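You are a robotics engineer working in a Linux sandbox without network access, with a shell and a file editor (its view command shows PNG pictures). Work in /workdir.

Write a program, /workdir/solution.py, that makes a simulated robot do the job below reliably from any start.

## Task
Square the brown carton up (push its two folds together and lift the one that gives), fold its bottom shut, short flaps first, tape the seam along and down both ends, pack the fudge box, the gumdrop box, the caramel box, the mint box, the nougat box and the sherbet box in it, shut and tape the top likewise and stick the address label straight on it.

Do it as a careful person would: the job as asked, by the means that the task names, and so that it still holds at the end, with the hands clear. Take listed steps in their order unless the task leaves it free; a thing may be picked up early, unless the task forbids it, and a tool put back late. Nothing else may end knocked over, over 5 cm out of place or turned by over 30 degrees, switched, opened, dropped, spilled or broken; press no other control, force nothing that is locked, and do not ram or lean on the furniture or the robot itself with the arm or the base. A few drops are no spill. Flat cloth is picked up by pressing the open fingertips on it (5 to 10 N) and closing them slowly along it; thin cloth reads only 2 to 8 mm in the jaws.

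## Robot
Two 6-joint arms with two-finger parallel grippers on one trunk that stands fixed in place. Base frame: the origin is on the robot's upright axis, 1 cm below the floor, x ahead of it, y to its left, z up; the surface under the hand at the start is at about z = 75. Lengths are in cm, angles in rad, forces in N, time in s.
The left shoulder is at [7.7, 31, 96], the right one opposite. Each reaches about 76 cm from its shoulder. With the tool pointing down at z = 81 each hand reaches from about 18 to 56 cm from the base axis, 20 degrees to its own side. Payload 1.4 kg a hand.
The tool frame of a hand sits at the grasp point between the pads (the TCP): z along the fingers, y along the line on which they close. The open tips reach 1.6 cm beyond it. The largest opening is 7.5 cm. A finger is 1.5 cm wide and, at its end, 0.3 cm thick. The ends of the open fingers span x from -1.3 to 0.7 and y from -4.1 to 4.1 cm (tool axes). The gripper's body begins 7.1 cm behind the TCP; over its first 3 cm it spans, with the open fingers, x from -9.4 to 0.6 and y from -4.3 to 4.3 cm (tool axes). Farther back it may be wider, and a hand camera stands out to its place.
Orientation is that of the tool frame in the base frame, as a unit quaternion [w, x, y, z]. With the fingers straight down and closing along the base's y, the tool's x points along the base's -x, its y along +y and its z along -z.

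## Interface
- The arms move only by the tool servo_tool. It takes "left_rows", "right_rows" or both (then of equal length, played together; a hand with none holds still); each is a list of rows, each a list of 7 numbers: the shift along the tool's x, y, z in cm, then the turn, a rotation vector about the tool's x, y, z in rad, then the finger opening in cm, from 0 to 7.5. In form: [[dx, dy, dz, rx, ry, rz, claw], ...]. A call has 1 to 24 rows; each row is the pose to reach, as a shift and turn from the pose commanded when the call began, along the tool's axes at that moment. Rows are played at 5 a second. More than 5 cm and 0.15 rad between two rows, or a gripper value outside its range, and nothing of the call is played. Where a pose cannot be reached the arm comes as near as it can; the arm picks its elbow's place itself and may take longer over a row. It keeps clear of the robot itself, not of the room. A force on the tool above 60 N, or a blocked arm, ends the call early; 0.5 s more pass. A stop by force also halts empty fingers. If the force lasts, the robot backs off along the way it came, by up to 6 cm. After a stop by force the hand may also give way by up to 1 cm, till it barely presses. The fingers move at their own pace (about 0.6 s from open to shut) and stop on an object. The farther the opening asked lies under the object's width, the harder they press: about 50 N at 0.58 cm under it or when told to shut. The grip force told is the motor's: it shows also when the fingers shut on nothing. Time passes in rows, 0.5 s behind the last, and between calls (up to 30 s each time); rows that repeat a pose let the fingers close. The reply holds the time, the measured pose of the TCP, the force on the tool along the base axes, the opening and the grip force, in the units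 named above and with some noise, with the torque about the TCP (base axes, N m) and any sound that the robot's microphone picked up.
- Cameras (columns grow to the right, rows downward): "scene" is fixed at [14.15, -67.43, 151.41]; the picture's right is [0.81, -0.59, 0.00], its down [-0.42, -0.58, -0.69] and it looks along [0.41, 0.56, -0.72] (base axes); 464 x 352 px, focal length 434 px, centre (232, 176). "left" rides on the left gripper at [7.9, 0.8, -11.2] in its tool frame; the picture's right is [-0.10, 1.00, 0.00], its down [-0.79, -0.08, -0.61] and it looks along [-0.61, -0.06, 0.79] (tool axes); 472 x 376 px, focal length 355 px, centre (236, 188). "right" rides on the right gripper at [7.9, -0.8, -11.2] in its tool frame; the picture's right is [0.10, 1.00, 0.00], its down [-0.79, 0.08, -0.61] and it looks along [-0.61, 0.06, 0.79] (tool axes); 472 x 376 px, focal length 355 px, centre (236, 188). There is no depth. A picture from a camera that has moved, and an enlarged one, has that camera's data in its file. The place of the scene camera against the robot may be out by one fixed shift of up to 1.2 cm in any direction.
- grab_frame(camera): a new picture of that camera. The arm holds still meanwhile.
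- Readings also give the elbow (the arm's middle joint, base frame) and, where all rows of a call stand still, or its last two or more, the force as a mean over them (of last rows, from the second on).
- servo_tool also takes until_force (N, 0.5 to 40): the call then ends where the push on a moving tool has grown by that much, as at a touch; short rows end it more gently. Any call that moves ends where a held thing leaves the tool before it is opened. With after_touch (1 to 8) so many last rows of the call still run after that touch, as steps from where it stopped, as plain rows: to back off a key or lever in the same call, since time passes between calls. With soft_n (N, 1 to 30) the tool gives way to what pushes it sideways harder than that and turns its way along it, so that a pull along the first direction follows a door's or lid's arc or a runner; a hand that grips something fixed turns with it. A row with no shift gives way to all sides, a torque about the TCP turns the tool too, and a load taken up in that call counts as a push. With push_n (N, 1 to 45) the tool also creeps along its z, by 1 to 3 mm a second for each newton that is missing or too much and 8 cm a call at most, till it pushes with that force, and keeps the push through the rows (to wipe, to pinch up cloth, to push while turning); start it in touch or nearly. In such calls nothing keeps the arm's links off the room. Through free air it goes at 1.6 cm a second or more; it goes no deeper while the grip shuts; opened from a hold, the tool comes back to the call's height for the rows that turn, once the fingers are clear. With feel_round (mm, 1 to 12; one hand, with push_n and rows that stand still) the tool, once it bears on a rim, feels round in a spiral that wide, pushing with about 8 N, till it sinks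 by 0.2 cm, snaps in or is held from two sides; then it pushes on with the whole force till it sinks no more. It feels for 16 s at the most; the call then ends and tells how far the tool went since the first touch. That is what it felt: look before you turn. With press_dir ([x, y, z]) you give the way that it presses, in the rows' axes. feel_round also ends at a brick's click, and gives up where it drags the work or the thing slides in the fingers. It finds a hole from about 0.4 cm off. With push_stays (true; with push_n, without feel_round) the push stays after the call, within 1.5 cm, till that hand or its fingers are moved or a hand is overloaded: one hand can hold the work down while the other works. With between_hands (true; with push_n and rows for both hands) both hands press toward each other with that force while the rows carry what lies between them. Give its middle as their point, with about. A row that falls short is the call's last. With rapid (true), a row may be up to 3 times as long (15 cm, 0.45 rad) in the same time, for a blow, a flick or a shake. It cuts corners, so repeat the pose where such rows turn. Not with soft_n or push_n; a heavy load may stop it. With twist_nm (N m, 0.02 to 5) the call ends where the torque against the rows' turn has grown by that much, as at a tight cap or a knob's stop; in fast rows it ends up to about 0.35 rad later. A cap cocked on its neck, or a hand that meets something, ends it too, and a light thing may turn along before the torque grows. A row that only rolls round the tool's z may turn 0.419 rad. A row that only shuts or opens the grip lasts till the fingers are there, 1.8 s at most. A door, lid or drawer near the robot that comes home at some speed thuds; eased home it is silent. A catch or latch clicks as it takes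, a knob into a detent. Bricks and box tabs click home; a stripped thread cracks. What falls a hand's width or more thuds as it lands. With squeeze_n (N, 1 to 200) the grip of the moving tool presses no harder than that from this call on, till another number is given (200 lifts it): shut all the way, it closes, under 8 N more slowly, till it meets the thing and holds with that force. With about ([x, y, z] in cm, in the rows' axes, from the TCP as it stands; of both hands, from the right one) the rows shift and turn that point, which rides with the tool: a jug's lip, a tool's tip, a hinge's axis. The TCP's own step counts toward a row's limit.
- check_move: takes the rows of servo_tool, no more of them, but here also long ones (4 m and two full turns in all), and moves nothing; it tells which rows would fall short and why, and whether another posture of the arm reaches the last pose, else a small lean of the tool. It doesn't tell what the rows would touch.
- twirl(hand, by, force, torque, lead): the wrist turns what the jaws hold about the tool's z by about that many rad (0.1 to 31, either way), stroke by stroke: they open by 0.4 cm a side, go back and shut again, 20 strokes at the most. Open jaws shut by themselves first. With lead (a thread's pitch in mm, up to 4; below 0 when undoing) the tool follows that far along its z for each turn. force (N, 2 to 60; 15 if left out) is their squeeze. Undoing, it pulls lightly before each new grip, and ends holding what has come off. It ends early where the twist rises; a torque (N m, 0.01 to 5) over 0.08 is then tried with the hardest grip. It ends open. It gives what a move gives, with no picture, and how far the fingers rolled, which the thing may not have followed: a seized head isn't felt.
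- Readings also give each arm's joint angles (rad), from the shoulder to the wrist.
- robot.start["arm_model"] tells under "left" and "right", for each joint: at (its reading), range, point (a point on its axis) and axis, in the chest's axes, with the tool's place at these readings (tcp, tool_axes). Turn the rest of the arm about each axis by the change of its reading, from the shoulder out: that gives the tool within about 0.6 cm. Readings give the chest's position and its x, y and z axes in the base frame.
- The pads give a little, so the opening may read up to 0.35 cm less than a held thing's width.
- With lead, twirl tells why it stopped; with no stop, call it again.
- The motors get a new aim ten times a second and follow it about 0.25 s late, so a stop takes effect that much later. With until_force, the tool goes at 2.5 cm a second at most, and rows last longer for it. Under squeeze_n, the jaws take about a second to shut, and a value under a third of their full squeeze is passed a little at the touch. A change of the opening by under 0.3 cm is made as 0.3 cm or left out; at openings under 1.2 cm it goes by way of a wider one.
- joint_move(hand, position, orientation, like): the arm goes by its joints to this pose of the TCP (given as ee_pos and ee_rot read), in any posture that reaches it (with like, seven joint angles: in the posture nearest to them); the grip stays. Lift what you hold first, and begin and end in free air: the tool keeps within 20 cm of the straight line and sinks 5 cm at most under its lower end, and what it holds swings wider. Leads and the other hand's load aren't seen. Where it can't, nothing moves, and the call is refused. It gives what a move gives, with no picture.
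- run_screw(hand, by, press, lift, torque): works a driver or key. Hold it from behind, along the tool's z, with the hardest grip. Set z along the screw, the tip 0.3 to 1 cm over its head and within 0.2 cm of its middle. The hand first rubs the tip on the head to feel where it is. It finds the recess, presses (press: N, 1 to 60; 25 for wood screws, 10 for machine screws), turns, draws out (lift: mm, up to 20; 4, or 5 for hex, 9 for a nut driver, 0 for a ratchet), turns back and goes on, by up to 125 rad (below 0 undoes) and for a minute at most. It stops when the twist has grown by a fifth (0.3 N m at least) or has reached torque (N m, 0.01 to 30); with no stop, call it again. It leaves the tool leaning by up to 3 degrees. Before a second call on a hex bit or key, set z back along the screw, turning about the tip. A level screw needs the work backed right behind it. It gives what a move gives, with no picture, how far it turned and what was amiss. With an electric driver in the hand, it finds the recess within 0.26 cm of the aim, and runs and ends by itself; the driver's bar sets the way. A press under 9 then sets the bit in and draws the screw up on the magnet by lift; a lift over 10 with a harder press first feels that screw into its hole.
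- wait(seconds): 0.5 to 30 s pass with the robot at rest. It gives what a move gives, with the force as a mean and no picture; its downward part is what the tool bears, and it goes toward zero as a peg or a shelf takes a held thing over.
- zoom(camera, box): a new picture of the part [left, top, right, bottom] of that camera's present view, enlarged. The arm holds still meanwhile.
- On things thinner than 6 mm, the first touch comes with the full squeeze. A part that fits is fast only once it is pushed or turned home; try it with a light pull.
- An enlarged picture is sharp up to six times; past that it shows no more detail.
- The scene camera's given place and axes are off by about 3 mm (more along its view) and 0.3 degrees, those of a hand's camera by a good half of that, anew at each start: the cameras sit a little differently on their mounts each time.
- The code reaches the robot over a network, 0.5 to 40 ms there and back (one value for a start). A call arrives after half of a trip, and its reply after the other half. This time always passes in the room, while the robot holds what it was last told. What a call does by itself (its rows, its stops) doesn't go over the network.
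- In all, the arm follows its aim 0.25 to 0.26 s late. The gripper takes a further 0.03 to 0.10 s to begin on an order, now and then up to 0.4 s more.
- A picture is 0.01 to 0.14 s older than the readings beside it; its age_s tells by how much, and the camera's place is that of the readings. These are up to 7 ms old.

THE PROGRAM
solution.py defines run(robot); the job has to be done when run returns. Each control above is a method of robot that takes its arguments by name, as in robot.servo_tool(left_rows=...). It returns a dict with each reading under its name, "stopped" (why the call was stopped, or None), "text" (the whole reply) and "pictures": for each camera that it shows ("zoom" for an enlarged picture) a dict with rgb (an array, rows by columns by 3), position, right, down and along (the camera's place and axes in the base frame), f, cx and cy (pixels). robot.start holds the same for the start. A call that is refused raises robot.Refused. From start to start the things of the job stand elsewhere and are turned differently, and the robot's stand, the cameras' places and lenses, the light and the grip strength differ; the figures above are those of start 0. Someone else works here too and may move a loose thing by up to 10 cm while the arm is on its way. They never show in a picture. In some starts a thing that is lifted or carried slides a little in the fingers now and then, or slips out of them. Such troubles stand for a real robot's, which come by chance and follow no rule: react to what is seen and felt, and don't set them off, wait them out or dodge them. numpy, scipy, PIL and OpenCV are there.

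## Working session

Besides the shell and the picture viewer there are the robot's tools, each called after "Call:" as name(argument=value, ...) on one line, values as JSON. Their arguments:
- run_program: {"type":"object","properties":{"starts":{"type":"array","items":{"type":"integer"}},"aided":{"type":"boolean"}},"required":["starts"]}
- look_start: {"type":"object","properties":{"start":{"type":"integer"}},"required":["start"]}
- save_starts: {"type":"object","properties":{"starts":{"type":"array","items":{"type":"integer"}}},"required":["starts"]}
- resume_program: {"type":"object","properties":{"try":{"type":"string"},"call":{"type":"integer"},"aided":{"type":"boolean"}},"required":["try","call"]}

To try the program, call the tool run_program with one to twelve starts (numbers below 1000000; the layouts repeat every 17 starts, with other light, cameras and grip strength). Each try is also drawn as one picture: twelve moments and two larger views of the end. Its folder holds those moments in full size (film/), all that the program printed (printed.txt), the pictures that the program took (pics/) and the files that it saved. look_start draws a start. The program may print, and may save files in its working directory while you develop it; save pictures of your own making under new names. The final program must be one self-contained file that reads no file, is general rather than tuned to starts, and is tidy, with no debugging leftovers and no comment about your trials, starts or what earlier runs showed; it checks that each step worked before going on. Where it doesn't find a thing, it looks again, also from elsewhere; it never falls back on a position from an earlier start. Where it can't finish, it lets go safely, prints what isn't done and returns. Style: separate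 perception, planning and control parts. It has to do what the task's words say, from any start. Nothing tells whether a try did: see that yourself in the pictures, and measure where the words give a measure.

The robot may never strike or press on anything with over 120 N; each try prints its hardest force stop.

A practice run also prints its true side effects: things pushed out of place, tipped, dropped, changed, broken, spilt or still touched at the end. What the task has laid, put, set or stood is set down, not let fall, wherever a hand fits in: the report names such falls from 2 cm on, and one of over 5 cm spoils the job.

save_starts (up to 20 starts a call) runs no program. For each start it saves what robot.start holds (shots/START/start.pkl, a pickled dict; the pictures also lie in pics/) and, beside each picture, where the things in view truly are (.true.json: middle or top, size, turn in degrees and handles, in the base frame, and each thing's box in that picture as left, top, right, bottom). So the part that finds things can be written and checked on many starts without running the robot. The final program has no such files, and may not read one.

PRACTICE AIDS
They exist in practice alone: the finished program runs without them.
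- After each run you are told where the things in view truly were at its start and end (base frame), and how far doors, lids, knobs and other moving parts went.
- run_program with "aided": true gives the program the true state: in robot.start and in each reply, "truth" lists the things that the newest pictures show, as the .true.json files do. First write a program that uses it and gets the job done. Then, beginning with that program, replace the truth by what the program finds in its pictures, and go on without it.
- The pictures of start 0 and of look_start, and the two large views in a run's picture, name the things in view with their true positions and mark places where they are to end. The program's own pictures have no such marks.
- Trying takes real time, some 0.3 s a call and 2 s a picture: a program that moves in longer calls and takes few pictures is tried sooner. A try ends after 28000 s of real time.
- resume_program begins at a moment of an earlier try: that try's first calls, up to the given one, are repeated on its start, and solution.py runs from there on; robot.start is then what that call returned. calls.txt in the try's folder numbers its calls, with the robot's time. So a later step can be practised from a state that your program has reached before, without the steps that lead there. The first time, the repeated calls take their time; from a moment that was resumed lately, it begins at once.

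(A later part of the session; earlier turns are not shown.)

Call:
run_program(starts=[120,124,126,128,130,133,136,138,139,140], aided=true)

```text
start 120: the program ran to its end; ended at 180 s after 83 calls; force stops 0; side effects: none; picture: runs/112_start120/film.png
truly, at the start (base frame, cm): brown carton middle [46.5, -4.1, 74.3], turned -95.0 degrees; fudge box middle [42.2, 34.6, 75.9], turned 44.0 degrees; brown carton inside top [42.1, -3.7, 83.0], turned -95.0 degrees; gumdrop box middle [64.3, 24.8, 75.6], turned 28.0 degrees; caramel box middle [53.7, 21.0, 75.8], turned -161.0 degrees; mint box middle [40.2, 19.8, 75.3], turned 95.0 degrees; nougat box middle [65.6, -2.1, 75.6], turned 171.0 degrees; sherbet box middle [74.4, 9.6, 75.7], turned -69.0 degrees; address label middle [61.4, -41.0, 81.7], turned -95.0 degrees; brown carton back bottom flap middle [35.7, -20.2, 75.3], turned to 0.0 degrees (shut 90.0, open 0.0); brown carton back wall middle [45.0, -21.0, 75.3], turned to 178.0 degrees (shut 90.0, open 0.0); brown carton front bottom flap middle [37.2, -3.3, 74.3], turned to 0.0 degrees (shut 90.0, open 0.0); brown carton left bottom flap middle [37.8, 0.2, 75.0], turned to 0.0 degrees (shut 90.0, open 0.0); brown carton back top flap middle [54.4, -21.8, 75.3], turned to 0.0 degrees (shut 90.0, open 0.0); brown carton left wall middle [46.8, -0.6, 75.0], turned to 2.0 degrees (shut 90.0, open 0.0); brown carton front top flap middle [55.8, -4.9, 74.3], turned to 0.0 degrees (shut 90.0, open 0.0)
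truly, at the end (base frame, cm): brown carton middle [46.5, -4.1, 74.3], turned -95.0 degrees; fudge box middle [42.2, 34.6, 75.9], turned 44.0 degrees; brown carton inside top [42.1, -3.7, 83.0], turned -95.0 degrees; gumdrop box middle [64.3, 24.8, 75.6], turned 28.0 degrees; caramel box middle [53.7, 21.0, 75.8], turned -161.0 degrees; mint box middle [40.2, 19.8, 75.3], turned 95.0 degrees; nougat box middle [65.6, -2.1, 75.6], turned 171.0 degrees; sherbet box middle [74.4, 9.6, 75.7], turned -69.0 degrees; address label middle [61.4, -41.0, 81.7], turned -95.0 degrees; napkin tray middle [61.9, 92.4, 75.8], turned -95.0 degrees
truly, parts that move: brown carton back bottom flap turns from 90 (shut) to 0 (open) degrees: 0 at the start, 0 to 0 on the way, 0 at the end; brown carton back wall turns from 90 (shut) to 0 (open) degrees: 178 at the start, 178 to 178 on the way, 178 at the end; brown carton front bottom flap turns from 90 (shut) to 0 (open) degrees: 0 at the start, 0 to 0 on the way, 0 at the end; brown carton left bottom flap turns from 90 (shut) to 0 (open) degrees: 0 at the start, 0 to 0 on the way, 0 at the end; brown carton back top flap turns from 90 (shut) to 0 (open) degrees: 0 at the start, 0 to 0 on the way, 0 at the end; brown carton left wall turns from 90 (shut) to 0 (open) degrees: 2 at the start, 2 to 2 on the way, 2 at the end; brown carton front top flap turns from 90 (shut) to 0 (open) degrees: 0 at the start, 0 to 0 on the way, 0 at the end; brown carton left top flap turns from 90 (shut) to 0 (open) degrees: 0 at the start, 0 to 0 on the way, 0 at the end
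FAILED look over the table 83 Trouble('not found: caramel') survey:2107 < g:3236 < survey:2348 < run:3337

start 124: the program ran to its end; ended at 1950 s after 1198 calls; force stops 0; side effects: parcel label feed tipped; picture: runs/112_start124/film.png
truly, at the start (base frame, cm): brown carton middle [40.7, -2.2, 73.2], turned -99.0 degrees; fudge box middle [30.1, 22.3, 74.8], turned -6.0 degrees; brown carton inside top [36.3, -1.5, 81.9], turned -99.0 degrees; gumdrop box middle [50.8, 30.2, 74.5], turned 107.0 degrees; caramel box middle [59.4, 40.3, 74.7], turned -50.0 degrees; mint box middle [41.8, 18.7, 74.2], turned 125.0 degrees; nougat box middle [55.7, 12.1, 74.5], turned -103.0 degrees; sherbet box middle [64.6, 26.7, 74.6], turned -10.0 degrees; address label middle [59.1, -38.4, 80.5], turned -84.0 degrees; brown carton front bottom flap middle [31.4, -0.7, 73.2], turned to 0.0 degrees (shut 90.0, open 0.0); brown carton left bottom flap middle [32.4, 2.7, 73.9], turned to 0.0 degrees (shut 90.0, open 0.0); brown carton back bottom flap middle [28.7, -17.4, 74.2], turned to 0.0 degrees (shut 90.0, open 0.0); brown carton left wall middle [41.2, 1.3, 73.9], turned to 2.0 degrees (shut 90.0, open 0.0); brown carton right bottom flap middle [28.5, -21.0, 73.5], turned to -0.0 degrees (shut 90.0, open 0.0); brown carton back wall middle [37.9, -19.0, 74.2], turned to 178.0 degrees (shut 90.0, open 0.0); brown carton right wall middle [37.4, -22.5, 73.5], turned to 2.0 degrees (shut 90.0, open 0.0)
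truly, at the end (base frame, cm): brown carton middle [53.8, 2.6, 78.3], turned -47.0 degrees; address label middle [43.0, -9.7, 83.5], turned 54.0 degrees; red tape gun middle [36.4, -51.7, 75.9], turned 48.0 degrees; label feeder middle [56.0, -22.5, 78.9], turned -20.0 degrees
truly, parts that move: brown carton front bottom flap turns from 90 (shut) to 0 (open) degrees: 0 at the start, -3.5 to 90.5 on the way, 90 at the end; brown carton left bottom flap turns from 90 (shut) to 0 (open) degrees: 0 at the start, -0.6 to 163.8 on the way, 89.7 at the end; brown carton back bottom flap turns from 90 (shut) to 0 (open) degrees: 0 at the start, -22.8 to 90.4 on the way, 90 at the end; brown carton left wall turns from 90 (shut) to 0 (open) degrees: 2 at the start, 2 to 108.1 on the way, 88.8 at the end; brown carton right bottom flap turns from 90 (shut) to 0 (open) degrees: -0 at the start, -0.2 to 153.9 on the way, 89.7 at the end; brown carton back wall turns from 90 (shut) to 0 (open) degrees: 178 at the start, 45 to 178 on the way, 91.2 at the end; brown carton right wall turns from 90 (shut) to 0 (open) degrees: 2 at the start, 2 to 135 on the way, 88.8 at the end; brown carton left top flap turns from 90 (shut) to 0 (open) degrees: 0 at the start, -34.2 to 153.5 on the way, 91.9 at the end
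113 Trying again: a move was cut short (stopped in row 6 (left hand): the held thing left the tool; the commanded pose is now the measured one)
1135 Trying again: a pose is out of the right arm's reach
1166 Trying again: the label is not to be seen
1192 Trying again: the label is not to be seen
FAILED stick the label on 1197 Trouble('the label is not to be seen') look_for:2171 < look_at_label:2206 < g:3248 < g:3282 < stick_label:3115

start 126: the program ran to its end; ended at 2112 s after 1280 calls; force stops 0; side effects: none; picture: runs/112_start126/film.png
truly, at the start (base frame, cm): brown carton middle [28.9, -15.3, 74.8], turned -89.0 degrees; fudge box middle [22.8, 5.4, 76.4], turned -159.0 degrees; brown carton inside top [24.5, -15.4, 83.5], turned -89.0 degrees; caramel box middle [33.2, 12.0, 76.3], turned 81.0 degrees; mint box middle [51.0, -12.5, 75.8], turned 180.0 degrees; nougat box middle [58.4, 13.0, 76.1], turned 2.0 degrees; sherbet box middle [39.7, 26.7, 76.2], turned 22.0 degrees; address label middle [49.4, -45.4, 82.2], turned -94.0 degrees; brown carton left wall middle [28.9, -11.8, 75.5], turned to 2.0 degrees (shut 90.0, open 0.0); brown carton back wall middle [29.2, -32.3, 75.8], turned to 178.0 degrees (shut 90.0, open 0.0); brown carton left bottom flap middle [19.9, -12.0, 75.5], turned to 0.0 degrees (shut 90.0, open 0.0); brown carton back top flap middle [38.6, -32.2, 75.8], turned to 0.0 degrees (shut 90.0, open 0.0); brown carton left top flap middle [37.9, -11.7, 75.5], turned to 0.0 degrees (shut 90.0, open 0.0); brown carton right wall middle [29.3, -35.9, 75.1], turned to 2.0 degrees (shut 90.0, open 0.0); brown carton back bottom flap middle [19.8, -32.5, 75.8], turned to 0.0 degrees (shut 90.0, open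 0.0); brown carton front top flap middle [38.3, -15.2, 74.8], turned to 0.0 degrees (shut 90.0, open 0.0)
truly, at the end (base frame, cm): brown carton middle [51.4, -3.3, 79.9], turned -43.0 degrees; address label middle [48.2, -6.6, 85.2], turned 45.0 degrees
truly, parts that move: brown carton left wall turns from 90 (shut) to 0 (open) degrees: 2 at the start, 2 to 106.5 on the way, 89.1 at the end; brown carton back wall turns from 90 (shut) to 0 (open) degrees: 178 at the start, 45 to 178 on the way, 90.9 at the end; brown carton left bottom flap turns from 90 (shut) to 0 (open) degrees: 0 at the start, -0.1 to 161.2 on the way, 89.7 at the end; brown carton back top flap turns from 90 (shut) to 0 (open) degrees: 0 at the start, 0 to 90.3 on the way, 90.2 at the end; brown carton left top flap turns from 90 (shut) to 0 (open) degrees: 0 at the start, -34.1 to 151.9 on the way, 90.9 at the end; brown carton right wall turns from 90 (shut) to 0 (open) degrees: 2 at the start, 2 to 135 on the way, 89.1 at the end; brown carton back bottom flap turns from 90 (shut) to 0 (open) degrees: 0 at the start, -16.4 to 90.7 on the way, 90 at the end; brown carton front top flap turns from 90 (shut) to 0 (open) degrees: 0 at the start, -15.1 to 90.3 on the way, 90.2 at the end
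137 Trying again: a move was cut short (stopped in row 3 (left hand): the held thing left the tool; the commanded pose is now the measured one)
182 Trying again: a move was cut short (stopped in row 3 (left hand): the held thing left the tool; the commanded pose is now the measured one)
257 Trying again: a move was cut short (stopped in row 1 (left hand): the held thing left the tool; the commanded pose is now the measured one)
332 Trying again: a move was cut short (stopped in row 4 (left hand): the held thing left the tool; the commanded pose is now the measured one)
412 Trying again: a move was cut short (stopped in row 4 (left hand): the held thing left the tool; the commanded pose is now the measured one)
END  T(45.7,-9.7,-43) t0 c89 bt90 ft90 lt91 rt90 label [-0.2  4.1  5.3] -1.9 [85.1, 85.2] gun (array([0.8, 0.3, 0. ]), 0.0)

start 128: the program ran to its end; ended at 1822 s after 1088 calls; force stops 0; side effects: none; picture: runs/112_start128/film.png
truly, at the start (base frame, cm): brown carton middle [47.4, -7.9, 73.6], turned -95.0 degrees; fudge box middle [37.1, 10.5, 75.2], turned 0.0 degrees; brown carton inside top [43.0, -7.5, 82.3], turned -95.0 degrees; gumdrop box middle [39.6, 21.1, 74.9], turned -3.0 degrees; caramel box middle [49.8, 20.9, 75.1], turned 105.0 degrees; mint box middle [71.9, 11.1, 74.6], turned -58.0 degrees; nougat box middle [51.1, 11.0, 74.9], turned 88.0 degrees; sherbet box middle [52.2, 33.8, 75.0], turned -160.0 degrees; address label middle [70.2, -36.0, 81.0], turned -91.0 degrees; brown carton front bottom flap middle [38.1, -7.1, 73.6], turned to 0.0 degrees (shut 90.0, open 0.0); brown carton back bottom flap middle [36.6, -24.0, 74.6], turned to 0.0 degrees (shut 90.0, open 0.0); brown carton left bottom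 flap middle [38.8, -3.6, 74.3], turned to 0.0 degrees (shut 90.0, open 0.0); brown carton back wall middle [46.0, -24.8, 74.6], turned to 178.0 degrees (shut 90.0, open 0.0); brown carton left wall middle [47.7, -4.4, 74.3], turned to 2.0 degrees (shut 90.0, open 0.0); brown carton front top flap middle [56.8, -8.7, 73.6], turned to 0.0 degrees (shut 90.0, open 0.0); brown carton left top flap middle [56.7, -5.2, 74.3], turned to 0.0 degrees (shut 90.0, open 0.0)
truly, at the end (base frame, cm): brown carton middle [51.9, -0.4, 78.7], turned -40.0 degrees; address label middle [43.4, -9.3, 83.9], turned 50.0 degrees
truly, parts that move: brown carton front bottom flap turns from 90 (shut) to 0 (open) degrees: 0 at the start, -6.8 to 90.7 on the way, 90 at the end; brown carton back bottom flap turns from 90 (shut) to 0 (open) degrees: 0 at the start, -21.8 to 90.8 on the way, 90 at the end; brown carton left bottom flap turns from 90 (shut) to 0 (open) degrees: 0 at the start, -0.8 to 163.1 on the way, 89.7 at the end; brown carton back wall turns from 90 (shut) to 0 (open) degrees: 178 at the start, 45 to 178 on the way, 90.3 at the end; brown carton left wall turns from 90 (shut) to 0 (open) degrees: 2 at the start, 2 to 108.9 on the way, 89.7 at the end; brown carton front top flap turns from 90 (shut) to 0 (open) degrees: 0 at the start, -13 to 90.6 on the way, 90.2 at the end; brown carton left top flap turns from 90 (shut) to 0 (open) degrees: 0 at the start, -33.6 to 160.2 on the way, 96 at the end; brown carton right bottom flap turns from 90 (shut) to 0 (open) degrees: -0 at the start, -0.2 to 159.3 on the way, 89.7 at the end
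END  T(46.5,-6.4,-40) t0 c90 bt90 ft90 lt96 rt90 label [-0.8 -3.6  5.2] 0.2 [83.9, 84.0] gun (array([-0.1, -0.3,  0. ]), 3.0)

start 130: the program ran to its end; ended at 1002 s after 609 calls; force stops 0; side effects: none; picture: runs/112_start130/film.png
truly, at the start (base frame, cm): brown carton middle [30.4, -11.6, 74.4], turned -94.0 degrees; fudge box middle [28.5, 24.2, 75.8], turned 90.0 degrees; brown carton inside top [25.9, -11.3, 83.1], turned -94.0 degrees; gumdrop box middle [47.1, 22.3, 75.6], turned -13.0 degrees; caramel box middle [51.7, -19.5, 75.7], turned 85.0 degrees; mint box middle [56.7, 6.0, 75.3], turned -159.0 degrees; nougat box middle [55.8, 17.9, 75.6], turned 116.0 degrees; sherbet box middle [56.7, -3.8, 75.6], turned -142.0 degrees; address label middle [45.9, -48.3, 81.7], turned -94.0 degrees; brown carton left wall middle [30.6, -8.1, 75.1], turned to 2.0 degrees (shut 90.0, open 0.0); brown carton back wall middle [29.2, -28.6, 75.4], turned to 178.0 degrees (shut 90.0, open 0.0); brown carton front bottom flap middle [21.0, -11.0, 74.4], turned to 0.0 degrees (shut 90.0, open 0.0); brown carton left bottom flap middle [21.6, -7.5, 75.1], turned to 0.0 degrees (shut 90.0, open 0.0); brown carton front top flap middle [39.7, -12.3, 74.4], turned to 0.0 degrees (shut 90.0, open 0.0); brown carton left top flap middle [39.6, -8.7, 75.1], turned to 0.0 degrees (shut 90.0, open 0.0); brown carton back bottom flap middle [19.9, -27.9, 75.4], turned to 0.0 degrees (shut 90.0, open 0.0)
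truly, at the end (base frame, cm): brown carton middle [34.5, -12.4, 87.9], turned -42.0 degrees; brown carton inside top [40.3, -6.0, 92.3], turned -42.0 degrees; caramel box middle [60.6, 21.3, 75.7], turned 82.0 degrees; mint box middle [58.0, 37.5, 75.3], turned -81.0 degrees; nougat box middle [52.0, 28.6, 75.6], turned 89.0 degrees; sherbet box middle [41.1, 30.6, 75.6], turned -111.0 degrees; address label middle [45.9, -48.3, 81.7], turned -94.0 degrees; brown carton front bottom flap middle [36.8, -9.9, 95.5], turned to 52.7 degrees (shut 90.0, open 0.0); brown carton right bottom flap middle [46.5, -11.4, 92.4], turned to 91.7 degrees (shut 90.0, open 0.0); brown carton back bottom flap middle [44.3, -2.6, 95.5], turned to 53.4 degrees (shut 90.0, open 0.0); brown carton left bottom flap middle [34.6, -1.0, 92.1], turned to 95.2 degrees (shut 90.0, open 0.0); brown carton right wall middle [49.6, -14.4, 87.9], turned to 87.7 degrees (shut 90.0, open 0.0); brown carton left wall middle [31.5, 2.0, 87.9], turned to 87.7 degrees (shut 90.0, open 0.0); brown carton back wall middle [46.6, 0.0, 87.9], turned to 92.3 degrees (shut 90.0, open 0.0); brown carton front top flap middle [34.6, -12.4, 78.5], turned to 1.0 degrees (shut 90.0, open 0.0); brown carton right top flap middle [49.6, -14.4, 78.9], turned to -0.0 degrees (shut 90.0, open 0.0)
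truly, parts that move: brown carton left wall turns from 90 (shut) to 0 (open) degrees: 2 at the start, 2 to 131.6 on the way, 87.7 at the end; brown carton back wall turns from 90 (shut) to 0 (open) degrees: 178 at the start, 45 to 178 on the way, 92.3 at the end; brown carton front bottom flap turns from 90 (shut) to 0 (open) degrees: 0 at the start, -1.9 to 90.4 on the way, 52.7 at the end; brown carton left bottom flap turns from 90 (shut) to 0 (open) degrees: 0 at the start, 0 to 159 on the way, 95.2 at the end; brown carton front top flap turns from 90 (shut) to 0 (open) degrees: 0 at the start, 0 to 1.9 on the way, 1 at the end; brown carton left top flap turns from 90 (shut) to 0 (open) degrees: 0 at the start, 0 to 0 on the way, 0 at the end; brown carton back bottom flap turns from 90 (shut) to 0 (open) degrees: 0 at the start, -23.8 to 90.4 on the way, 53.4 at the end; brown carton right bottom flap turns from 90 (shut) to 0 (open) degrees: -0 at the start, -0 to 153 on the way, 91.7 at the end
94 Trying again: the fudge box has been moved
FAILED fold the long bottom flaps 608 Trouble('the carton is not as it should be') look_at_carton:2157 < g:3236 < g:3248 < <lambda>:2298 < until:2290

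start 133: the program ran to its end; ended at 1507 s after 935 calls; force stops 0; side effects: none; picture: runs/112_start133/film.png
truly, at the start (base frame, cm): brown carton middle [48.8, -2.9, 74.6], turned -87.0 degrees; fudge box middle [53.2, 22.4, 76.0], turned -127.0 degrees; brown carton inside top [44.4, -3.1, 83.3], turned -87.0 degrees; gumdrop box middle [42.6, 36.7, 75.8], turned -137.0 degrees; caramel box middle [61.4, 36.7, 76.0], turned -79.0 degrees; mint box middle [39.3, 25.2, 75.5], turned -94.0 degrees; nougat box middle [67.9, 14.8, 75.8], turned -3.0 degrees; sherbet box middle [72.3, 2.1, 75.9], turned -174.0 degrees; address label middle [68.4, -37.6, 82.0], turned -87.0 degrees; brown carton front bottom flap middle [39.4, -3.3, 74.6], turned to 0.0 degrees (shut 90.0, open 0.0); brown carton back bottom flap middle [40.2, -20.3, 75.6], turned to 0.0 degrees (shut 90.0, open 0.0); brown carton left bottom flap middle [39.7, 0.2, 75.3], turned to 0.0 degrees (shut 90.0, open 0.0); brown carton right bottom flap middle [40.8, -23.8, 74.9], turned to -0.0 degrees (shut 90.0, open 0.0); brown carton back wall middle [49.6, -19.9, 75.6], turned to 178.0 degrees (shut 90.0, open 0.0); brown carton left wall middle [48.7, 0.6, 75.3], turned to 2.0 degrees (shut 90.0, open 0.0); brown carton right wall middle [49.7, -23.4, 74.9], turned to 2.0 degrees (shut 90.0, open 0.0)
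truly, at the end (base frame, cm): 
truly, parts that move: brown carton front bottom flap turns from 90 (shut) to 0 (open) degrees: 0 at the start, 0 to 0 on the way, 0 at the end; brown carton back bottom flap turns from 90 (shut) to 0 (open) degrees: 0 at the start, 0 to 0 on the way, 0 at the end; brown carton left bottom flap turns from 90 (shut) to 0 (open) degrees: 0 at the start, 0 to 0 on the way, 0 at the end; brown carton right bottom flap turns from 90 (shut) to 0 (open) degrees: -0 at the start, -0 to -0 on the way, -0 at the end; brown carton back wall turns from 90 (shut) to 0 (open) degrees: 178 at the start, 178 to 178 on the way, 178 at the end; brown carton left wall turns from 90 (shut) to 0 (open) degrees: 2 at the start, 2 to 2 on the way, 2 at the end; brown carton right wall turns from 90 (shut) to 0 (open) degrees: 2 at the start, 2 to 2 on the way, 2 at the end; brown carton left top flap turns from 90 (shut) to 0 (open) degrees: 0 at the start, 0 to 0 on the way, 0 at the end
251 Trying again: a move was cut short (stopped in row 3 (left hand): the held thing left the tool; the commanded pose is now the measured one)
474 Trying again: a move was cut short (stopped in row 4 (left hand): the held thing left the tool; the commanded pose is now the measured one)
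874 Trying again: there is no way to put a fingertip there
883 Trying again: there is no way to put a fingertip there
892 Trying again: there is no way to put a fingertip there
901 Trying again: there is no way to put a fingertip there
FAILED lay the carton on its side 934 Trouble('it did not work in several tries') until:2292 < lay_on_side:2793 < run:3337

start 136: the program ran to its end; ended at 2203 s after 1272 calls; force stops 0; side effects: parcel fudge was dropped, not set down; fudge box was let fall 17 cm into its place; nougat box was let fall 3 cm into its place; picture: runs/112_start136/film.png
truly, at the start (base frame, cm): brown carton middle [47.1, -13.5, 75.1], turned -98.0 degrees; fudge box middle [38.7, 12.8, 76.7], turned -3.0 degrees; brown carton inside top [42.6, -12.9, 83.8], turned -98.0 degrees; gumdrop box middle [43.8, 29.8, 76.4], turned -14.0 degrees; caramel box middle [67.9, 15.6, 76.6], turned -75.0 degrees; mint box middle [53.1, 19.8, 76.1], turned 42.0 degrees; nougat box middle [74.0, -3.4, 76.4], turned -162.0 degrees; sherbet box middle [66.1, 30.1, 76.5], turned 49.0 degrees; address label middle [63.0, -40.9, 82.5], turned -94.0 degrees; brown carton left bottom flap middle [38.6, -8.8, 75.8], turned to 0.0 degrees (shut 90.0, open 0.0); brown carton front bottom flap middle [37.8, -12.2, 75.1], turned to 0.0 degrees (shut 90.0, open 0.0); brown carton back bottom flap middle [35.5, -29.1, 76.1], turned to 0.0 degrees (shut 90.0, open 0.0); brown carton left wall middle [47.5, -10.0, 75.8], turned to 2.0 degrees (shut 90.0, open 0.0); brown carton back wall middle [44.8, -30.3, 76.1], turned to 178.0 degrees (shut 90.0, open 0.0); brown carton left top flap middle [56.4, -11.2, 75.8], turned to 0.0 degrees (shut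 90.0, open 0.0); brown carton front top flap middle [56.4, -14.7, 75.1], turned to 0.0 degrees (shut 90.0, open 0.0)
truly, at the end (base frame, cm): brown carton middle [52.7, -2.8, 80.2], turned -41.0 degrees; address label middle [44.2, -11.6, 85.5], turned 49.0 degrees
truly, parts that move: brown carton left bottom flap turns from 90 (shut) to 0 (open) degrees: 0 at the start, -0.9 to 160.9 on the way, 89.9 at the end; brown carton front bottom flap turns from 90 (shut) to 0 (open) degrees: 0 at the start, -3.7 to 90.5 on the way, 90 at the end; brown carton back bottom flap turns from 90 (shut) to 0 (open) degrees: 0 at the start, -19.6 to 90.6 on the way, 90 at the end; brown carton left wall turns from 90 (shut) to 0 (open) degrees: 2 at the start, 2 to 109.4 on the way, 88.8 at the end; brown carton back wall turns from 90 (shut) to 0 (open) degrees: 178 at the start, 45 to 178 on the way, 91.2 at the end; brown carton left top flap turns from 90 (shut) to 0 (open) degrees: 0 at the start, -33.5 to 162.4 on the way, 97.1 at the end; brown carton front top flap turns from 90 (shut) to 0 (open) degrees: 0 at the start, -15.7 to 90.3 on the way, 90 at the end; brown carton right wall turns from 90 (shut) to 0 (open) degrees: 2 at the start, 2 to 135 on the way, 88.8 at the end
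642 Trying again: a move was cut short (stopped in row 21 (left hand): the held thing left the tool; the commanded pose is now the measured one)
659 Trying again: the box is not to be seen
674 Trying again: the box is not to be seen
688 Trying again: the box is not to be seen
702 Trying again: the box is not to be seen
716 Trying again: the box is not to be seen
730 Trying again: the box is not to be seen
END  T(47.8,-9.4,-41) t0 c89 bt90 ft90 lt97 label [-0.9 -3.5  5.3] -0.3 [85.4, 85.5] gun (array([0.4, 0.4, 0. ]), 1.0)

start 138: the program ran to its end; ended at 1894 s after 1132 calls; force stops 0; side effects: none; picture: runs/112_start138/film.png
truly, at the start (base frame, cm): brown carton middle [34.9, -5.5, 74.8], turned -104.0 degrees; fudge box middle [19.7, 23.2, 76.3], turned -119.0 degrees; brown carton inside top [30.6, -4.4, 83.5], turned -104.0 degrees; gumdrop box middle [36.8, 18.5, 76.0], turned 158.0 degrees; caramel box middle [48.8, 10.9, 76.2], turned -96.0 degrees; mint box middle [46.9, 25.0, 75.7], turned -162.0 degrees; nougat box middle [25.4, 38.9, 76.0], turned -77.0 degrees; sherbet box middle [44.4, 35.3, 76.1], turned 137.0 degrees; address label middle [54.3, -30.1, 82.1], turned -94.0 degrees; brown carton left bottom flap middle [27.0, 0.1, 75.5], turned to 0.0 degrees (shut 90.0, open 0.0); brown carton front bottom flap middle [25.8, -3.2, 74.8], turned to 0.0 degrees (shut 90.0, open 0.0); brown carton left wall middle [35.8, -2.1, 75.5], turned to 2.0 degrees (shut 90.0, open 0.0); brown carton back bottom flap middle [21.7, -19.7, 75.8], turned to 0.0 degrees (shut 90.0, open 0.0); brown carton back wall middle [30.8, -21.9, 75.8], turned to 178.0 degrees (shut 90.0, open 0.0); brown carton left top flap middle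 [44.5, -4.3, 75.5], turned to 0.0 degrees (shut 90.0, open 0.0); brown carton front top flap middle [44.0, -7.8, 74.8], turned to 0.0 degrees (shut 90.0, open 0.0)
truly, at the end (base frame, cm): brown carton middle [49.6, 3.3, 79.8], turned -33.0 degrees; address label middle [47.5, -0.3, 85.1], turned -122.0 degrees
truly, parts that move: brown carton left bottom flap turns from 90 (shut) to 0 (open) degrees: 0 at the start, 0 to 160.4 on the way, 89.7 at the end; brown carton front bottom flap turns from 90 (shut) to 0 (open) degrees: 0 at the start, -21.7 to 90.4 on the way, 90 at the end; brown carton left wall turns from 90 (shut) to 0 (open) degrees: 2 at the start, 2 to 135 on the way, 88.5 at the end; brown carton back bottom flap turns from 90 (shut) to 0 (open) degrees: 0 at the start, -23.1 to 90.5 on the way, 90 at the end; brown carton back wall turns from 90 (shut) to 0 (open) degrees: 178 at the start, 45 to 178 on the way, 91.5 at the end; brown carton left top flap turns from 90 (shut) to 0 (open) degrees: 0 at the start, -33.3 to 155.2 on the way, 92.8 at the end; brown carton front top flap turns from 90 (shut) to 0 (open) degrees: 0 at the start, -20 to 90.4 on the way, 90.2 at the end; brown carton back top flap turns from 90 (shut) to 0 (open) degrees: 0 at the start, -0.4 to 90.3 on the way, 90.2 at the end
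774 Trying again: a move was cut short (stopped in row 7 (left hand): the held thing left the tool; the commanded pose is now the measured one)
END  T(45.4,-3.9,-33) t0 c88 bt90 ft90 lt93 label [0.  4.5 5.3] 1.3 [85.1, 85.1] gun (array([0.8, 0.3, 0. ]), -2.0)

start 139: the program ran to its end; ended at 1908 s after 1072 calls; force stops 0; side effects: none; picture: runs/112_start139/film.png
truly, at the start (base frame, cm): brown carton middle [49.7, 18.0, 75.0], turned -86.0 degrees; fudge box middle [40.7, 34.8, 76.5], turned 86.0 degrees; brown carton inside top [45.2, 17.6, 83.7], turned -86.0 degrees; gumdrop box middle [27.9, 14.9, 76.2], turned -171.0 degrees; caramel box middle [46.1, 46.8, 76.4], turned -153.0 degrees; mint box middle [56.2, 37.7, 75.9], turned 46.0 degrees; nougat box middle [30.0, 36.3, 76.2], turned -84.0 degrees; sherbet box middle [57.1, 48.2, 76.3], turned -173.0 degrees; address label middle [69.7, -22.1, 82.3], turned -104.0 degrees; brown carton back bottom flap middle [41.6, 0.3, 76.0], turned to 0.0 degrees (shut 90.0, open 0.0); brown carton right bottom flap middle [42.2, -3.1, 75.3], turned to -0.0 degrees (shut 90.0, open 0.0); brown carton left bottom flap middle [40.4, 20.8, 75.7], turned to 0.0 degrees (shut 90.0, open 0.0); brown carton front bottom flap middle [40.3, 17.3, 75.0], turned to 0.0 degrees (shut 90.0, open 0.0); brown carton back wall middle [50.9, 1.0, 76.0], turned to 178.0 degrees (shut 90.0, open 0.0); brown carton right wall middle [51.2, -2.5, 75.3], turned to 2.0 degrees (shut 90.0, open 0.0); brown carton left wall middle [49.4, 21.5, 75.7], turned to 2.0 degrees (shut 90.0, open 0.0)
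truly, at the end (base frame, cm): brown carton middle [49.4, -4.5, 80.0], turned -45.0 degrees; address label middle [40.9, -13.9, 85.3], turned -135.0 degrees
truly, parts that move: brown carton back bottom flap turns from 90 (shut) to 0 (open) degrees: 0 at the start, -22.9 to 90.6 on the way, 90 at the end; brown carton right bottom flap turns from 90 (shut) to 0 (open) degrees: -0 at the start, -0.1 to 159.2 on the way, 89.7 at the end; brown carton left bottom flap turns from 90 (shut) to 0 (open) degrees: 0 at the start, -1.3 to 162.7 on the way, 89.7 at the end; brown carton front bottom flap turns from 90 (shut) to 0 (open) degrees: 0 at the start, -3.6 to 90.5 on the way, 90 at the end; brown carton back wall turns from 90 (shut) to 0 (open) degrees: 178 at the start, 45 to 178 on the way, 91.2 at the end; brown carton right wall turns from 90 (shut) to 0 (open) degrees: 2 at the start, 2 to 135 on the way, 88.8 at the end; brown carton left wall turns from 90 (shut) to 0 (open) degrees: 2 at the start, 2 to 106.7 on the way, 88.8 at the end; brown carton left top flap turns from 90 (shut) to 0 (open) degrees: 0 at the start, -34.3 to 162.6 on the way, 97.3 at the end
911 Trying again: the tape gun has slid in the fingers
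END  T(43.7,-10.3,-45) t0 c89 bt90 ft90 lt97 rt90 label [ 0.4 -4.   5.3] -0.2 [85.3, 85.3] gun (array([2.2, 0.9, 0. ]), 6.0)

start 140: the program ran to its end; ended at 2295 s after 1467 calls; force stops 0; side effects: none; picture: runs/112_start140/film.png
truly, at the start (base frame, cm): brown carton middle [40.3, -9.7, 74.9], turned -92.0 degrees; fudge box middle [31.1, 8.1, 76.5], turned 19.0 degrees; brown carton inside top [35.8, -9.5, 83.5], turned -92.0 degrees; gumdrop box middle [43.0, 9.1, 76.1], turned -100.0 degrees; caramel box middle [63.5, -10.9, 76.4], turned -90.0 degrees; mint box middle [44.9, 27.9, 75.8], turned -153.0 degrees; nougat box middle [60.0, 2.7, 76.1], turned 16.0 degrees; sherbet box middle [55.2, 23.7, 76.3], turned 161.0 degrees; address label middle [56.9, -45.9, 82.2], turned -92.0 degrees; brown carton back bottom flap middle [30.2, -26.3, 75.8], turned to 0.0 degrees (shut 90.0, open 0.0); brown carton back wall middle [39.6, -26.7, 75.8], turned to 178.0 degrees (shut 90.0, open 0.0); brown carton front bottom flap middle [30.9, -9.3, 74.9], turned to 0.0 degrees (shut 90.0, open 0.0); brown carton left bottom flap middle [31.4, -5.8, 75.6], turned to 0.0 degrees (shut 90.0, open 0.0); brown carton back top flap middle [49.0, -27.0, 75.8], turned to 0.0 degrees (shut 90.0, open 0.0); brown carton left wall middle [40.4, -6.2, 75.6], turned to 2.0 degrees (shut 90.0, open 0.0); brown carton front top flap middle [49.6, -10.0, 74.9], turned to 0.0 degrees (shut 90.0, open 0.0)
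truly, at the end (base frame, cm): brown carton middle [50.6, -0.1, 79.9], turned -40.0 degrees; address label middle [42.0, -11.1, 85.2], turned 61.0 degrees; red tape gun middle [35.6, -60.1, 77.6], turned 24.0 degrees
truly, parts that move: brown carton back bottom flap turns from 90 (shut) to 0 (open) degrees: 0 at the start, -23 to 90.5 on the way, 90 at the end; brown carton back wall turns from 90 (shut) to 0 (open) degrees: 178 at the start, 45 to 178 on the way, 91.4 at the end; brown carton front bottom flap turns from 90 (shut) to 0 (open) degrees: 0 at the start, -3 to 90.4 on the way, 90 at the end; brown carton left bottom flap turns from 90 (shut) to 0 (open) degrees: 0 at the start, -0.1 to 160.3 on the way, 89.7 at the end; brown carton back top flap turns from 90 (shut) to 0 (open) degrees: 0 at the start, -19 to 90.3 on the way, 90 at the end; brown carton left wall turns from 90 (shut) to 0 (open) degrees: 2 at the start, 2 to 132 on the way, 88.6 at the end; brown carton front top flap turns from 90 (shut) to 0 (open) degrees: 0 at the start, -23.5 to 90.3 on the way, 90.2 at the end; brown carton left top flap turns from 90 (shut) to 0 (open) degrees: 0 at the start, -34.7 to 150 on the way, 89.9 at the end
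298 Trying again: a move was cut short (stopped in row 4 (left hand): the held thing left the tool; the commanded pose is now the measured one)
753 Trying again: there is no way to put a fingertip there
762 Trying again: there is no way to put a fingertip there
771 Trying again: there is no way to put a fingertip there
780 Trying again: there is no way to put a fingertip there
813 Trying again: there is no way to put a fingertip there
822 Trying again: there is no way to put a fingertip there
831 Trying again: there is no way to put a fingertip there
840 Trying again: there is no way to put a fingertip there
941 Trying again: a move was cut short (stopped in row 1 (left hand): the held thing left the tool; the commanded pose is now the measured one)
1409 Trying again: a pose is out of the right arm's reach
1435 Trying again: the label is not to be seen
1461 Trying again: the label is not to be seen
FAILED stick the label on 1466 Trouble('the label is not to be seen') look_for:2171 < look_at_label:2206 < g:3248 < g:3282 < stick_label:3115
```

```bash
cd /workdir && sed -n '/^#19/,$p' runs/112_start124/log.txt | grep -v "sync" | cut -c1-230 | head -24; echo; sed -n '/^#19/,$p' runs/112_start140/log.txt | grep -v "sync" | cut -c1-230 | head -20; ./show Labeller plan_labelling plan_rubbing
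```

```text
#19 tape the top @1096 4s
  1101 see(46.1,-5.9,-38) c90 N90 R109 F90 L91 | T(46.0,-5.8,-39) t0 c89 bt90 ft90 lt92 rt90
   1106 label (59.5,-37.9,5.7) b0 (array([ 59.2, -37.9,  81. ]), 6.0, [80.5, 80.6])
   1110 . take_label:6 | r tip 26.7 -18.4 7.5 lag -0.1 -0.2 0.1 F -2 -2 2 g4.0/0
   1112 . take_label:8 | r tip 26.5 -18.2 11.2 lag 1.8 1.2 5.9 F 6 2 -14 g0.6/60
   1115 . lay_label:6 | r tip 3.8 -5.3 11.4 lag -0.0 -0.0 0.0 F -3 -0 0 g0.0/60
   1122 label (44.7,-8.5,131.3) b21 (array([44.3, -8.3, 85.2]), 132.0, [83.4, 86.1])
   1123 . lay_label:12 | r tip 1.4 -5.4 18.9 lag 0.2 0.0 0.1 F -0 0 -2 g0.0/60
   1124 . lay_label:6 | r tip 3.7 -5.8 11.5 lag -0.1 -0.2 -0.1 F -1 0 1 g0.0/60
   1127 label (43.9,-9.1,139.1) b7 (array([43.4, -9. , 85.1]), 143.0, [83.0, 86.2])
   1128 . lay_label:12 | r tip 1.4 -5.8 18.7 lag -0.0 -0.1 0.3 F -0 0 -1 g0.0/60
   1129 . lay_label:6 | r tip 3.5 -5.8 11.5 lag -0.1 -0.1 -0.1 F -2 0 1 g0.0/60
   1132 label (43.5,-9.0,144.6) b31 (array([43., -9., 85.]), 145.0, [83.0, 86.1])
   1134 . hold_down:5 | l tip -4.7 -4.2 13.7 lag 0.2 -0.0 0.2 F 1 0 2 g0.0/41 | r tip 3.5 -5.8 11.5 lag -0.1 -0.1 -0.1 F -3 0 1 g0.0/60
   1135 . hold_down:8 | l tip -5.1 -4.1 10.1 lag -1.8 0.6 -3.1 F 0 -0 11 g0.0/41 | r tip 3.5 -6.0 11.4 lag -0.1 0.0 0.0 F -3 1 1 g0.0/60
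   1135 . stick_label:10 | l tip -5.1 -4.1 10.1 lag -1.8 0.6 -3.1 F 0 -0 11 g0.0/41 | r tip 3.5 -6.0 11.4 lag -0.1 0.0 0.0 F -3 1 1 g0.0/60
Trying again: a pose is out of the right arm's reach
   1136 . let_go:6 | l tip -5.0 -4.1 10.4 lag -0.1 0.0 -0.3 F 5 1 1 g0.0/41
   1137 . draw_back:4 | l tip -5.9 -4.0 16.1 lag 0.2 -0.0 0.3 F 1 0 -1 g0.0/41
   1138 . let_go:6 | r tip 3.4 -6.1 11.6 lag 0.1 0.1 -0.2 F -2 -1 1 g1.4/0
   1140 . draw_back:4 | r tip 4.0 -6.6 13.6 lag -0.1 -0.2 -0.0 F -3 -0 -0 g4.4/0
  1150 see(48.0,-2.7,-47) c90 N90 R86 F90 L108 | T(47.9,-2.9,-48) t0 c89 bt90 ft90 lt92 rt90
Trying again: the label is not to be seen
   1167 . let_go:6 | l tip -74.7 -0.5 30.1 lag 0.1 -0.0 0.1 F -0 0 1 g0.0/41

#19 tape the top @1378 4s
  1383 see(44.6,-6.4,-40) c89 N90 R103 F90 L86 | T(44.4,-6.3,-41) t0 c89 bt90 ft90 lt90 rt90
   1388 label (57.2,-45.8,-2.4) b0 (array([ 56.9, -45.6,  82.6]), -2.0, [82.1, 82.3])
   1392 . take_label:6 | r tip 31.2 -23.5 7.6 lag 0.1 -0.0 0.1 F -1 -1 1 g4.0/0
   1394 . take_label:8 | r tip 33.1 -22.1 17.1 lag 0.0 0.0 0.1 F 1 -1 -2 g0.0/57
   1397 . lay_label:6 | r tip 4.0 -5.1 11.7 lag -0.2 -0.1 -0.2 F 0 -0 0 g0.0/57
   1401 label (42.8,-8.3,130.2) b12 (array([42.1, -9.2, 86.6]), 140.0, [85.2, 87.3])
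   1402 . lay_label:12 | r tip 1.5 -5.3 18.8 lag 0.0 0.0 0.2 F -1 -1 -1 g0.0/57
   1403 . lay_label:6 | r tip 4.4 -6.0 11.7 lag -0.1 -0.1 -0.2 F -0 -1 0 g0.0/57
   1406 label (42.5,-9.8,140.1) b12 (array([ 41.3, -10.6,  86.6]), 150.0, [85.2, 87.2])
   1408 . hold_down:5 | l tip -3.8 -4.0 13.9 lag 0.1 0.1 0.1 F 0 0 1 g0.0/41 | r tip 4.4 -6.0 11.7 lag -0.1 -0.1 -0.2 F -1 -1 1 g0.0/57
   1409 . hold_down:8 | l tip -4.4 -3.7 10.2 lag -1.5 0.5 -2.9 F 0 -0 10 g0.0/41 | r tip 4.4 -6.0 11.6 lag -0.2 -0.1 -0.1 F -3 -0 1 g0.0/56
   1409 . stick_label:10 | l tip -4.4 -3.7 10.2 lag -1.5 0.5 -2.9 F 0 -0 10 g0.0/41 | r tip 4.4 -6.0 11.6 lag -0.2 -0.1 -0.1 F -3 -0 1 g0.0/56
Trying again: a pose is out of the right arm's reach
   1410 . let_go:6 | l tip -4.1 -3.9 10.6 lag -0.3 0.2 -0.4 F 5 0 0 g0.0/41
   1411 . draw_back:4 | l tip -4.8 -4.0 16.5 lag 0.0 0.1 -0.0 F 5 1 1 g0.0/41
   1412 . let_go:6 | r tip 4.5 -6.0 11.7 lag -0.0 -0.0 -0.2 F -0 -0 1 g1.4/0
   1414 . draw_back:4 | r tip 5.2 -5.5 13.5 lag -0.5 -0.6 -0.1 F 3 1 -1 g4.4/0
  1419 see(45.1,-6.4,-39) c89 N90 R103 F90 L86 | T(45.1,-6.5,-40) t0 c89 bt90 ft90 lt90 rt90
Trying again: the label is not to be seen
# j_job.py
class Labeller(Worker):
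    """Sticks the label on the carton's top. Its glue takes only where it is pressed."""
    RUB = 7

    def take_label(self, pick):
        hands, label = self.hands, self.place.label
        hands.grip(right=4)
        hands.travel('right', pose(label.way(-4.5, 0, 0)) @ pick, self.room())
        if not self.eyes.still_there(self.eyes.close_up(place_of(label.face), 30), label, lambda view: like_paper(view, label)):
            raise Trouble('the label has been moved')
        hands.move(right=pick, step=1)
        hands.pinch('right')
        hands.move(right=peeling(label, pick, [2, 4, 6, 9.5]), step=0.6)

    def lay_label(self, goal, put):
        """Unroll it from its far end, again if it is seen to lie askew; gives it as it lies, and the pinch."""
        hands, heights = self.hands, [8.5, 6.2, 5, 4, 3, 2, 1]
        self.give_way('left', [put])
        hands.travel('right', peeling(goal, put, heights[0] + 2), self.room().plus(self.place.carton.blocks(), spare=5), step=3)
        for tries_left in (2, 1, 0):
            hands.move(right=peeling(goal, put, heights), step=0.6)
            label = goal
            with contextlib.suppress(Trouble):
                label = self.eyes.look_at_laid_label(replace(goal, bent=18))
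            if label.is_near(goal, 1, 2.5) or not tries_left:
                return replace(label, bent=0), put
            hands.move(right=peeling(goal, put, heights[::-1]), step=0.6)
            put = goal.frame @ inverse(label.frame) @ put

    def stick_label(self):
        hands = self.hands
        self.eyes.look_at_carton()
        self.eyes.look_at_label()
        goal, pick, put, pin = plan_labelling(hands.arm, self.place)
        self.take_label(pick)
        label, put = self.lay_label(goal, put)
        pin = fingertip_at(label.point(LABEL_PIN, 0, label.height), pin)
        self.hold_down('left', pin, 8, 0, 4)
        hands.gap['right'], hands.pinching['right'] = 1.4, False
        hands.move(right=pose(label.way([0, 0, 0, -2, -4, -4], 0, [1.3, 1.5, 1.5, 1.8, 2.5, 6])) @ put, step=0.5)
        self.lift_off('left', 4)
        self.clear_hands()
        return self.eyes.look_at_laid_label(label)

    def rub_label_on(self, label):
        """Stroke it with a fingertip, away from where it already sticks and from its middle line outward."""
        hands = self.hands
        hand, tool, steady = plan_rubbing(hands.arm, self.place, label, self.RUB)
        self.clear_hands()
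        self.hold_down(OTHER[hand], steady, 10, 0, 4)
        hands.grip(**{hand: 0})
        hands.travel(hand, fingertip_at(label.point(LABEL_PIN, 0, label.height + 4), tool), self.room())
        for across in (0, 1.5, -1.5, 3, -3):
            tools = fingertip_at(label.point([5, 5, 5, -6, -6], [0, 0, across, across, across], label.height), tool)
            above = shift(z=1.8) @ tools
            hands.move(**{hand: [above[0], *hands.pressing(hand, tools, -self.RUB * UP), above[-1]]}, step=0.9)
        hands.draw_back(hand, 4, UP)
        self.lift_off(OTHER[hand], 4)

    def label(self):
        label = self.persist(self.stick_label)
        on_carton = inverse(self.place.carton.frame) @ label.frame
        self.persist(lambda: self.rub_label_on(label))
        carton = self.eyes.look_at_carton()
        label = self.eyes.look_at_laid_label(label.moved_to(carton.frame @ on_carton))
        if abs(wrap(label.yaw - carton.yaw, 180)) > 6:
            raise Trouble('the label is askew')
# g_plans.py
def plan_labelling(arms, place):
    """The label as it is to lie beside the seam, the right hand's pinch at the feeder and there, and the left one's pin."""
    label, carton = place.label, place.carton
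    tilt, slant, flip, turn, half = grid([20, 25, 30, 35], np.arange(-60, 61, 7.5), [0, 180], [0, 180], [-1, 1])
    x, y, _ = carton.point(0, half * 0.24 * carton.width, 0).T
    goals = Label(x, y, place.table, carton.yaw + turn, height=carton.top)
    picks, puts = label_pinch(label.face, tilt, slant, flip), label_pinch(goals.face, tilt, slant, flip)
    paths = [np.stack([pose(lying.way(along, 0, up)) @ pinch for along, up in ((-4.5, 0), (0, 0), (2, 8), (-4, 5))], 1)
             for lying, pinch in ((label, picks), (goals, shift(z=0.8) @ puts))]
    rooms = room_of(place, label).plus(label.blocks()[:1]), room_of(place)
    comfort = np.minimum(*(rate_paths(arms['right'], path, room, 0) for path, room in zip(paths, rooms)))
    merit = np.minimum(comfort, 0.15) - 0.006 * tilt - 0.002 * np.abs(slant)
    for spare, best in itertools.product((4, 2, 0), np.argsort(-merit)[:np.isfinite(merit).sum()]):
        middles, radii = arms['right'].swept(paths[1][best, [0, 1, 3]], 2)
        room = replace(room_of(place), balls=(middles, radii + spare * np.minimum(radii / 2, 1)))
        with contextlib.suppress(NoWay):
            pin = plan_hold(arms['left'], apply(goals.face[best], LABEL_PIN * X), room, 8, 4)
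            return goals.moved_to(goals.frame[best]), picks[best], puts[best], pin
    raise NoWay('there is no way to bring the label onto the carton')
# g_plans.py
def plan_rubbing(arms, place, label, force):
    """The hand whose fingertip can glide over the label, its attitude, and the pose in which the other one steadies the carton."""
    carton, room = place.carton, room_of(place)
    hand = 'left' if apply(inverse(carton.frame), label.place)[1] > 0 else 'right'
    corners = label.face @ pose(rectangle(label.LENGTH + 1, label.WIDTH - 1))
    strokes = plan_touch(arms[hand], corners, room, -force * UP, tip_glide)
    corner = carton.point(-0.44 * SIDE[hand] * carton.length, 0.3 * SIDE[hand] * carton.width, carton.top)
    return hand, strokes[0], plan_hold(arms[OTHER[hand]], corner, replace(room, balls=arms[hand].swept(strokes)), 10, 4)
```

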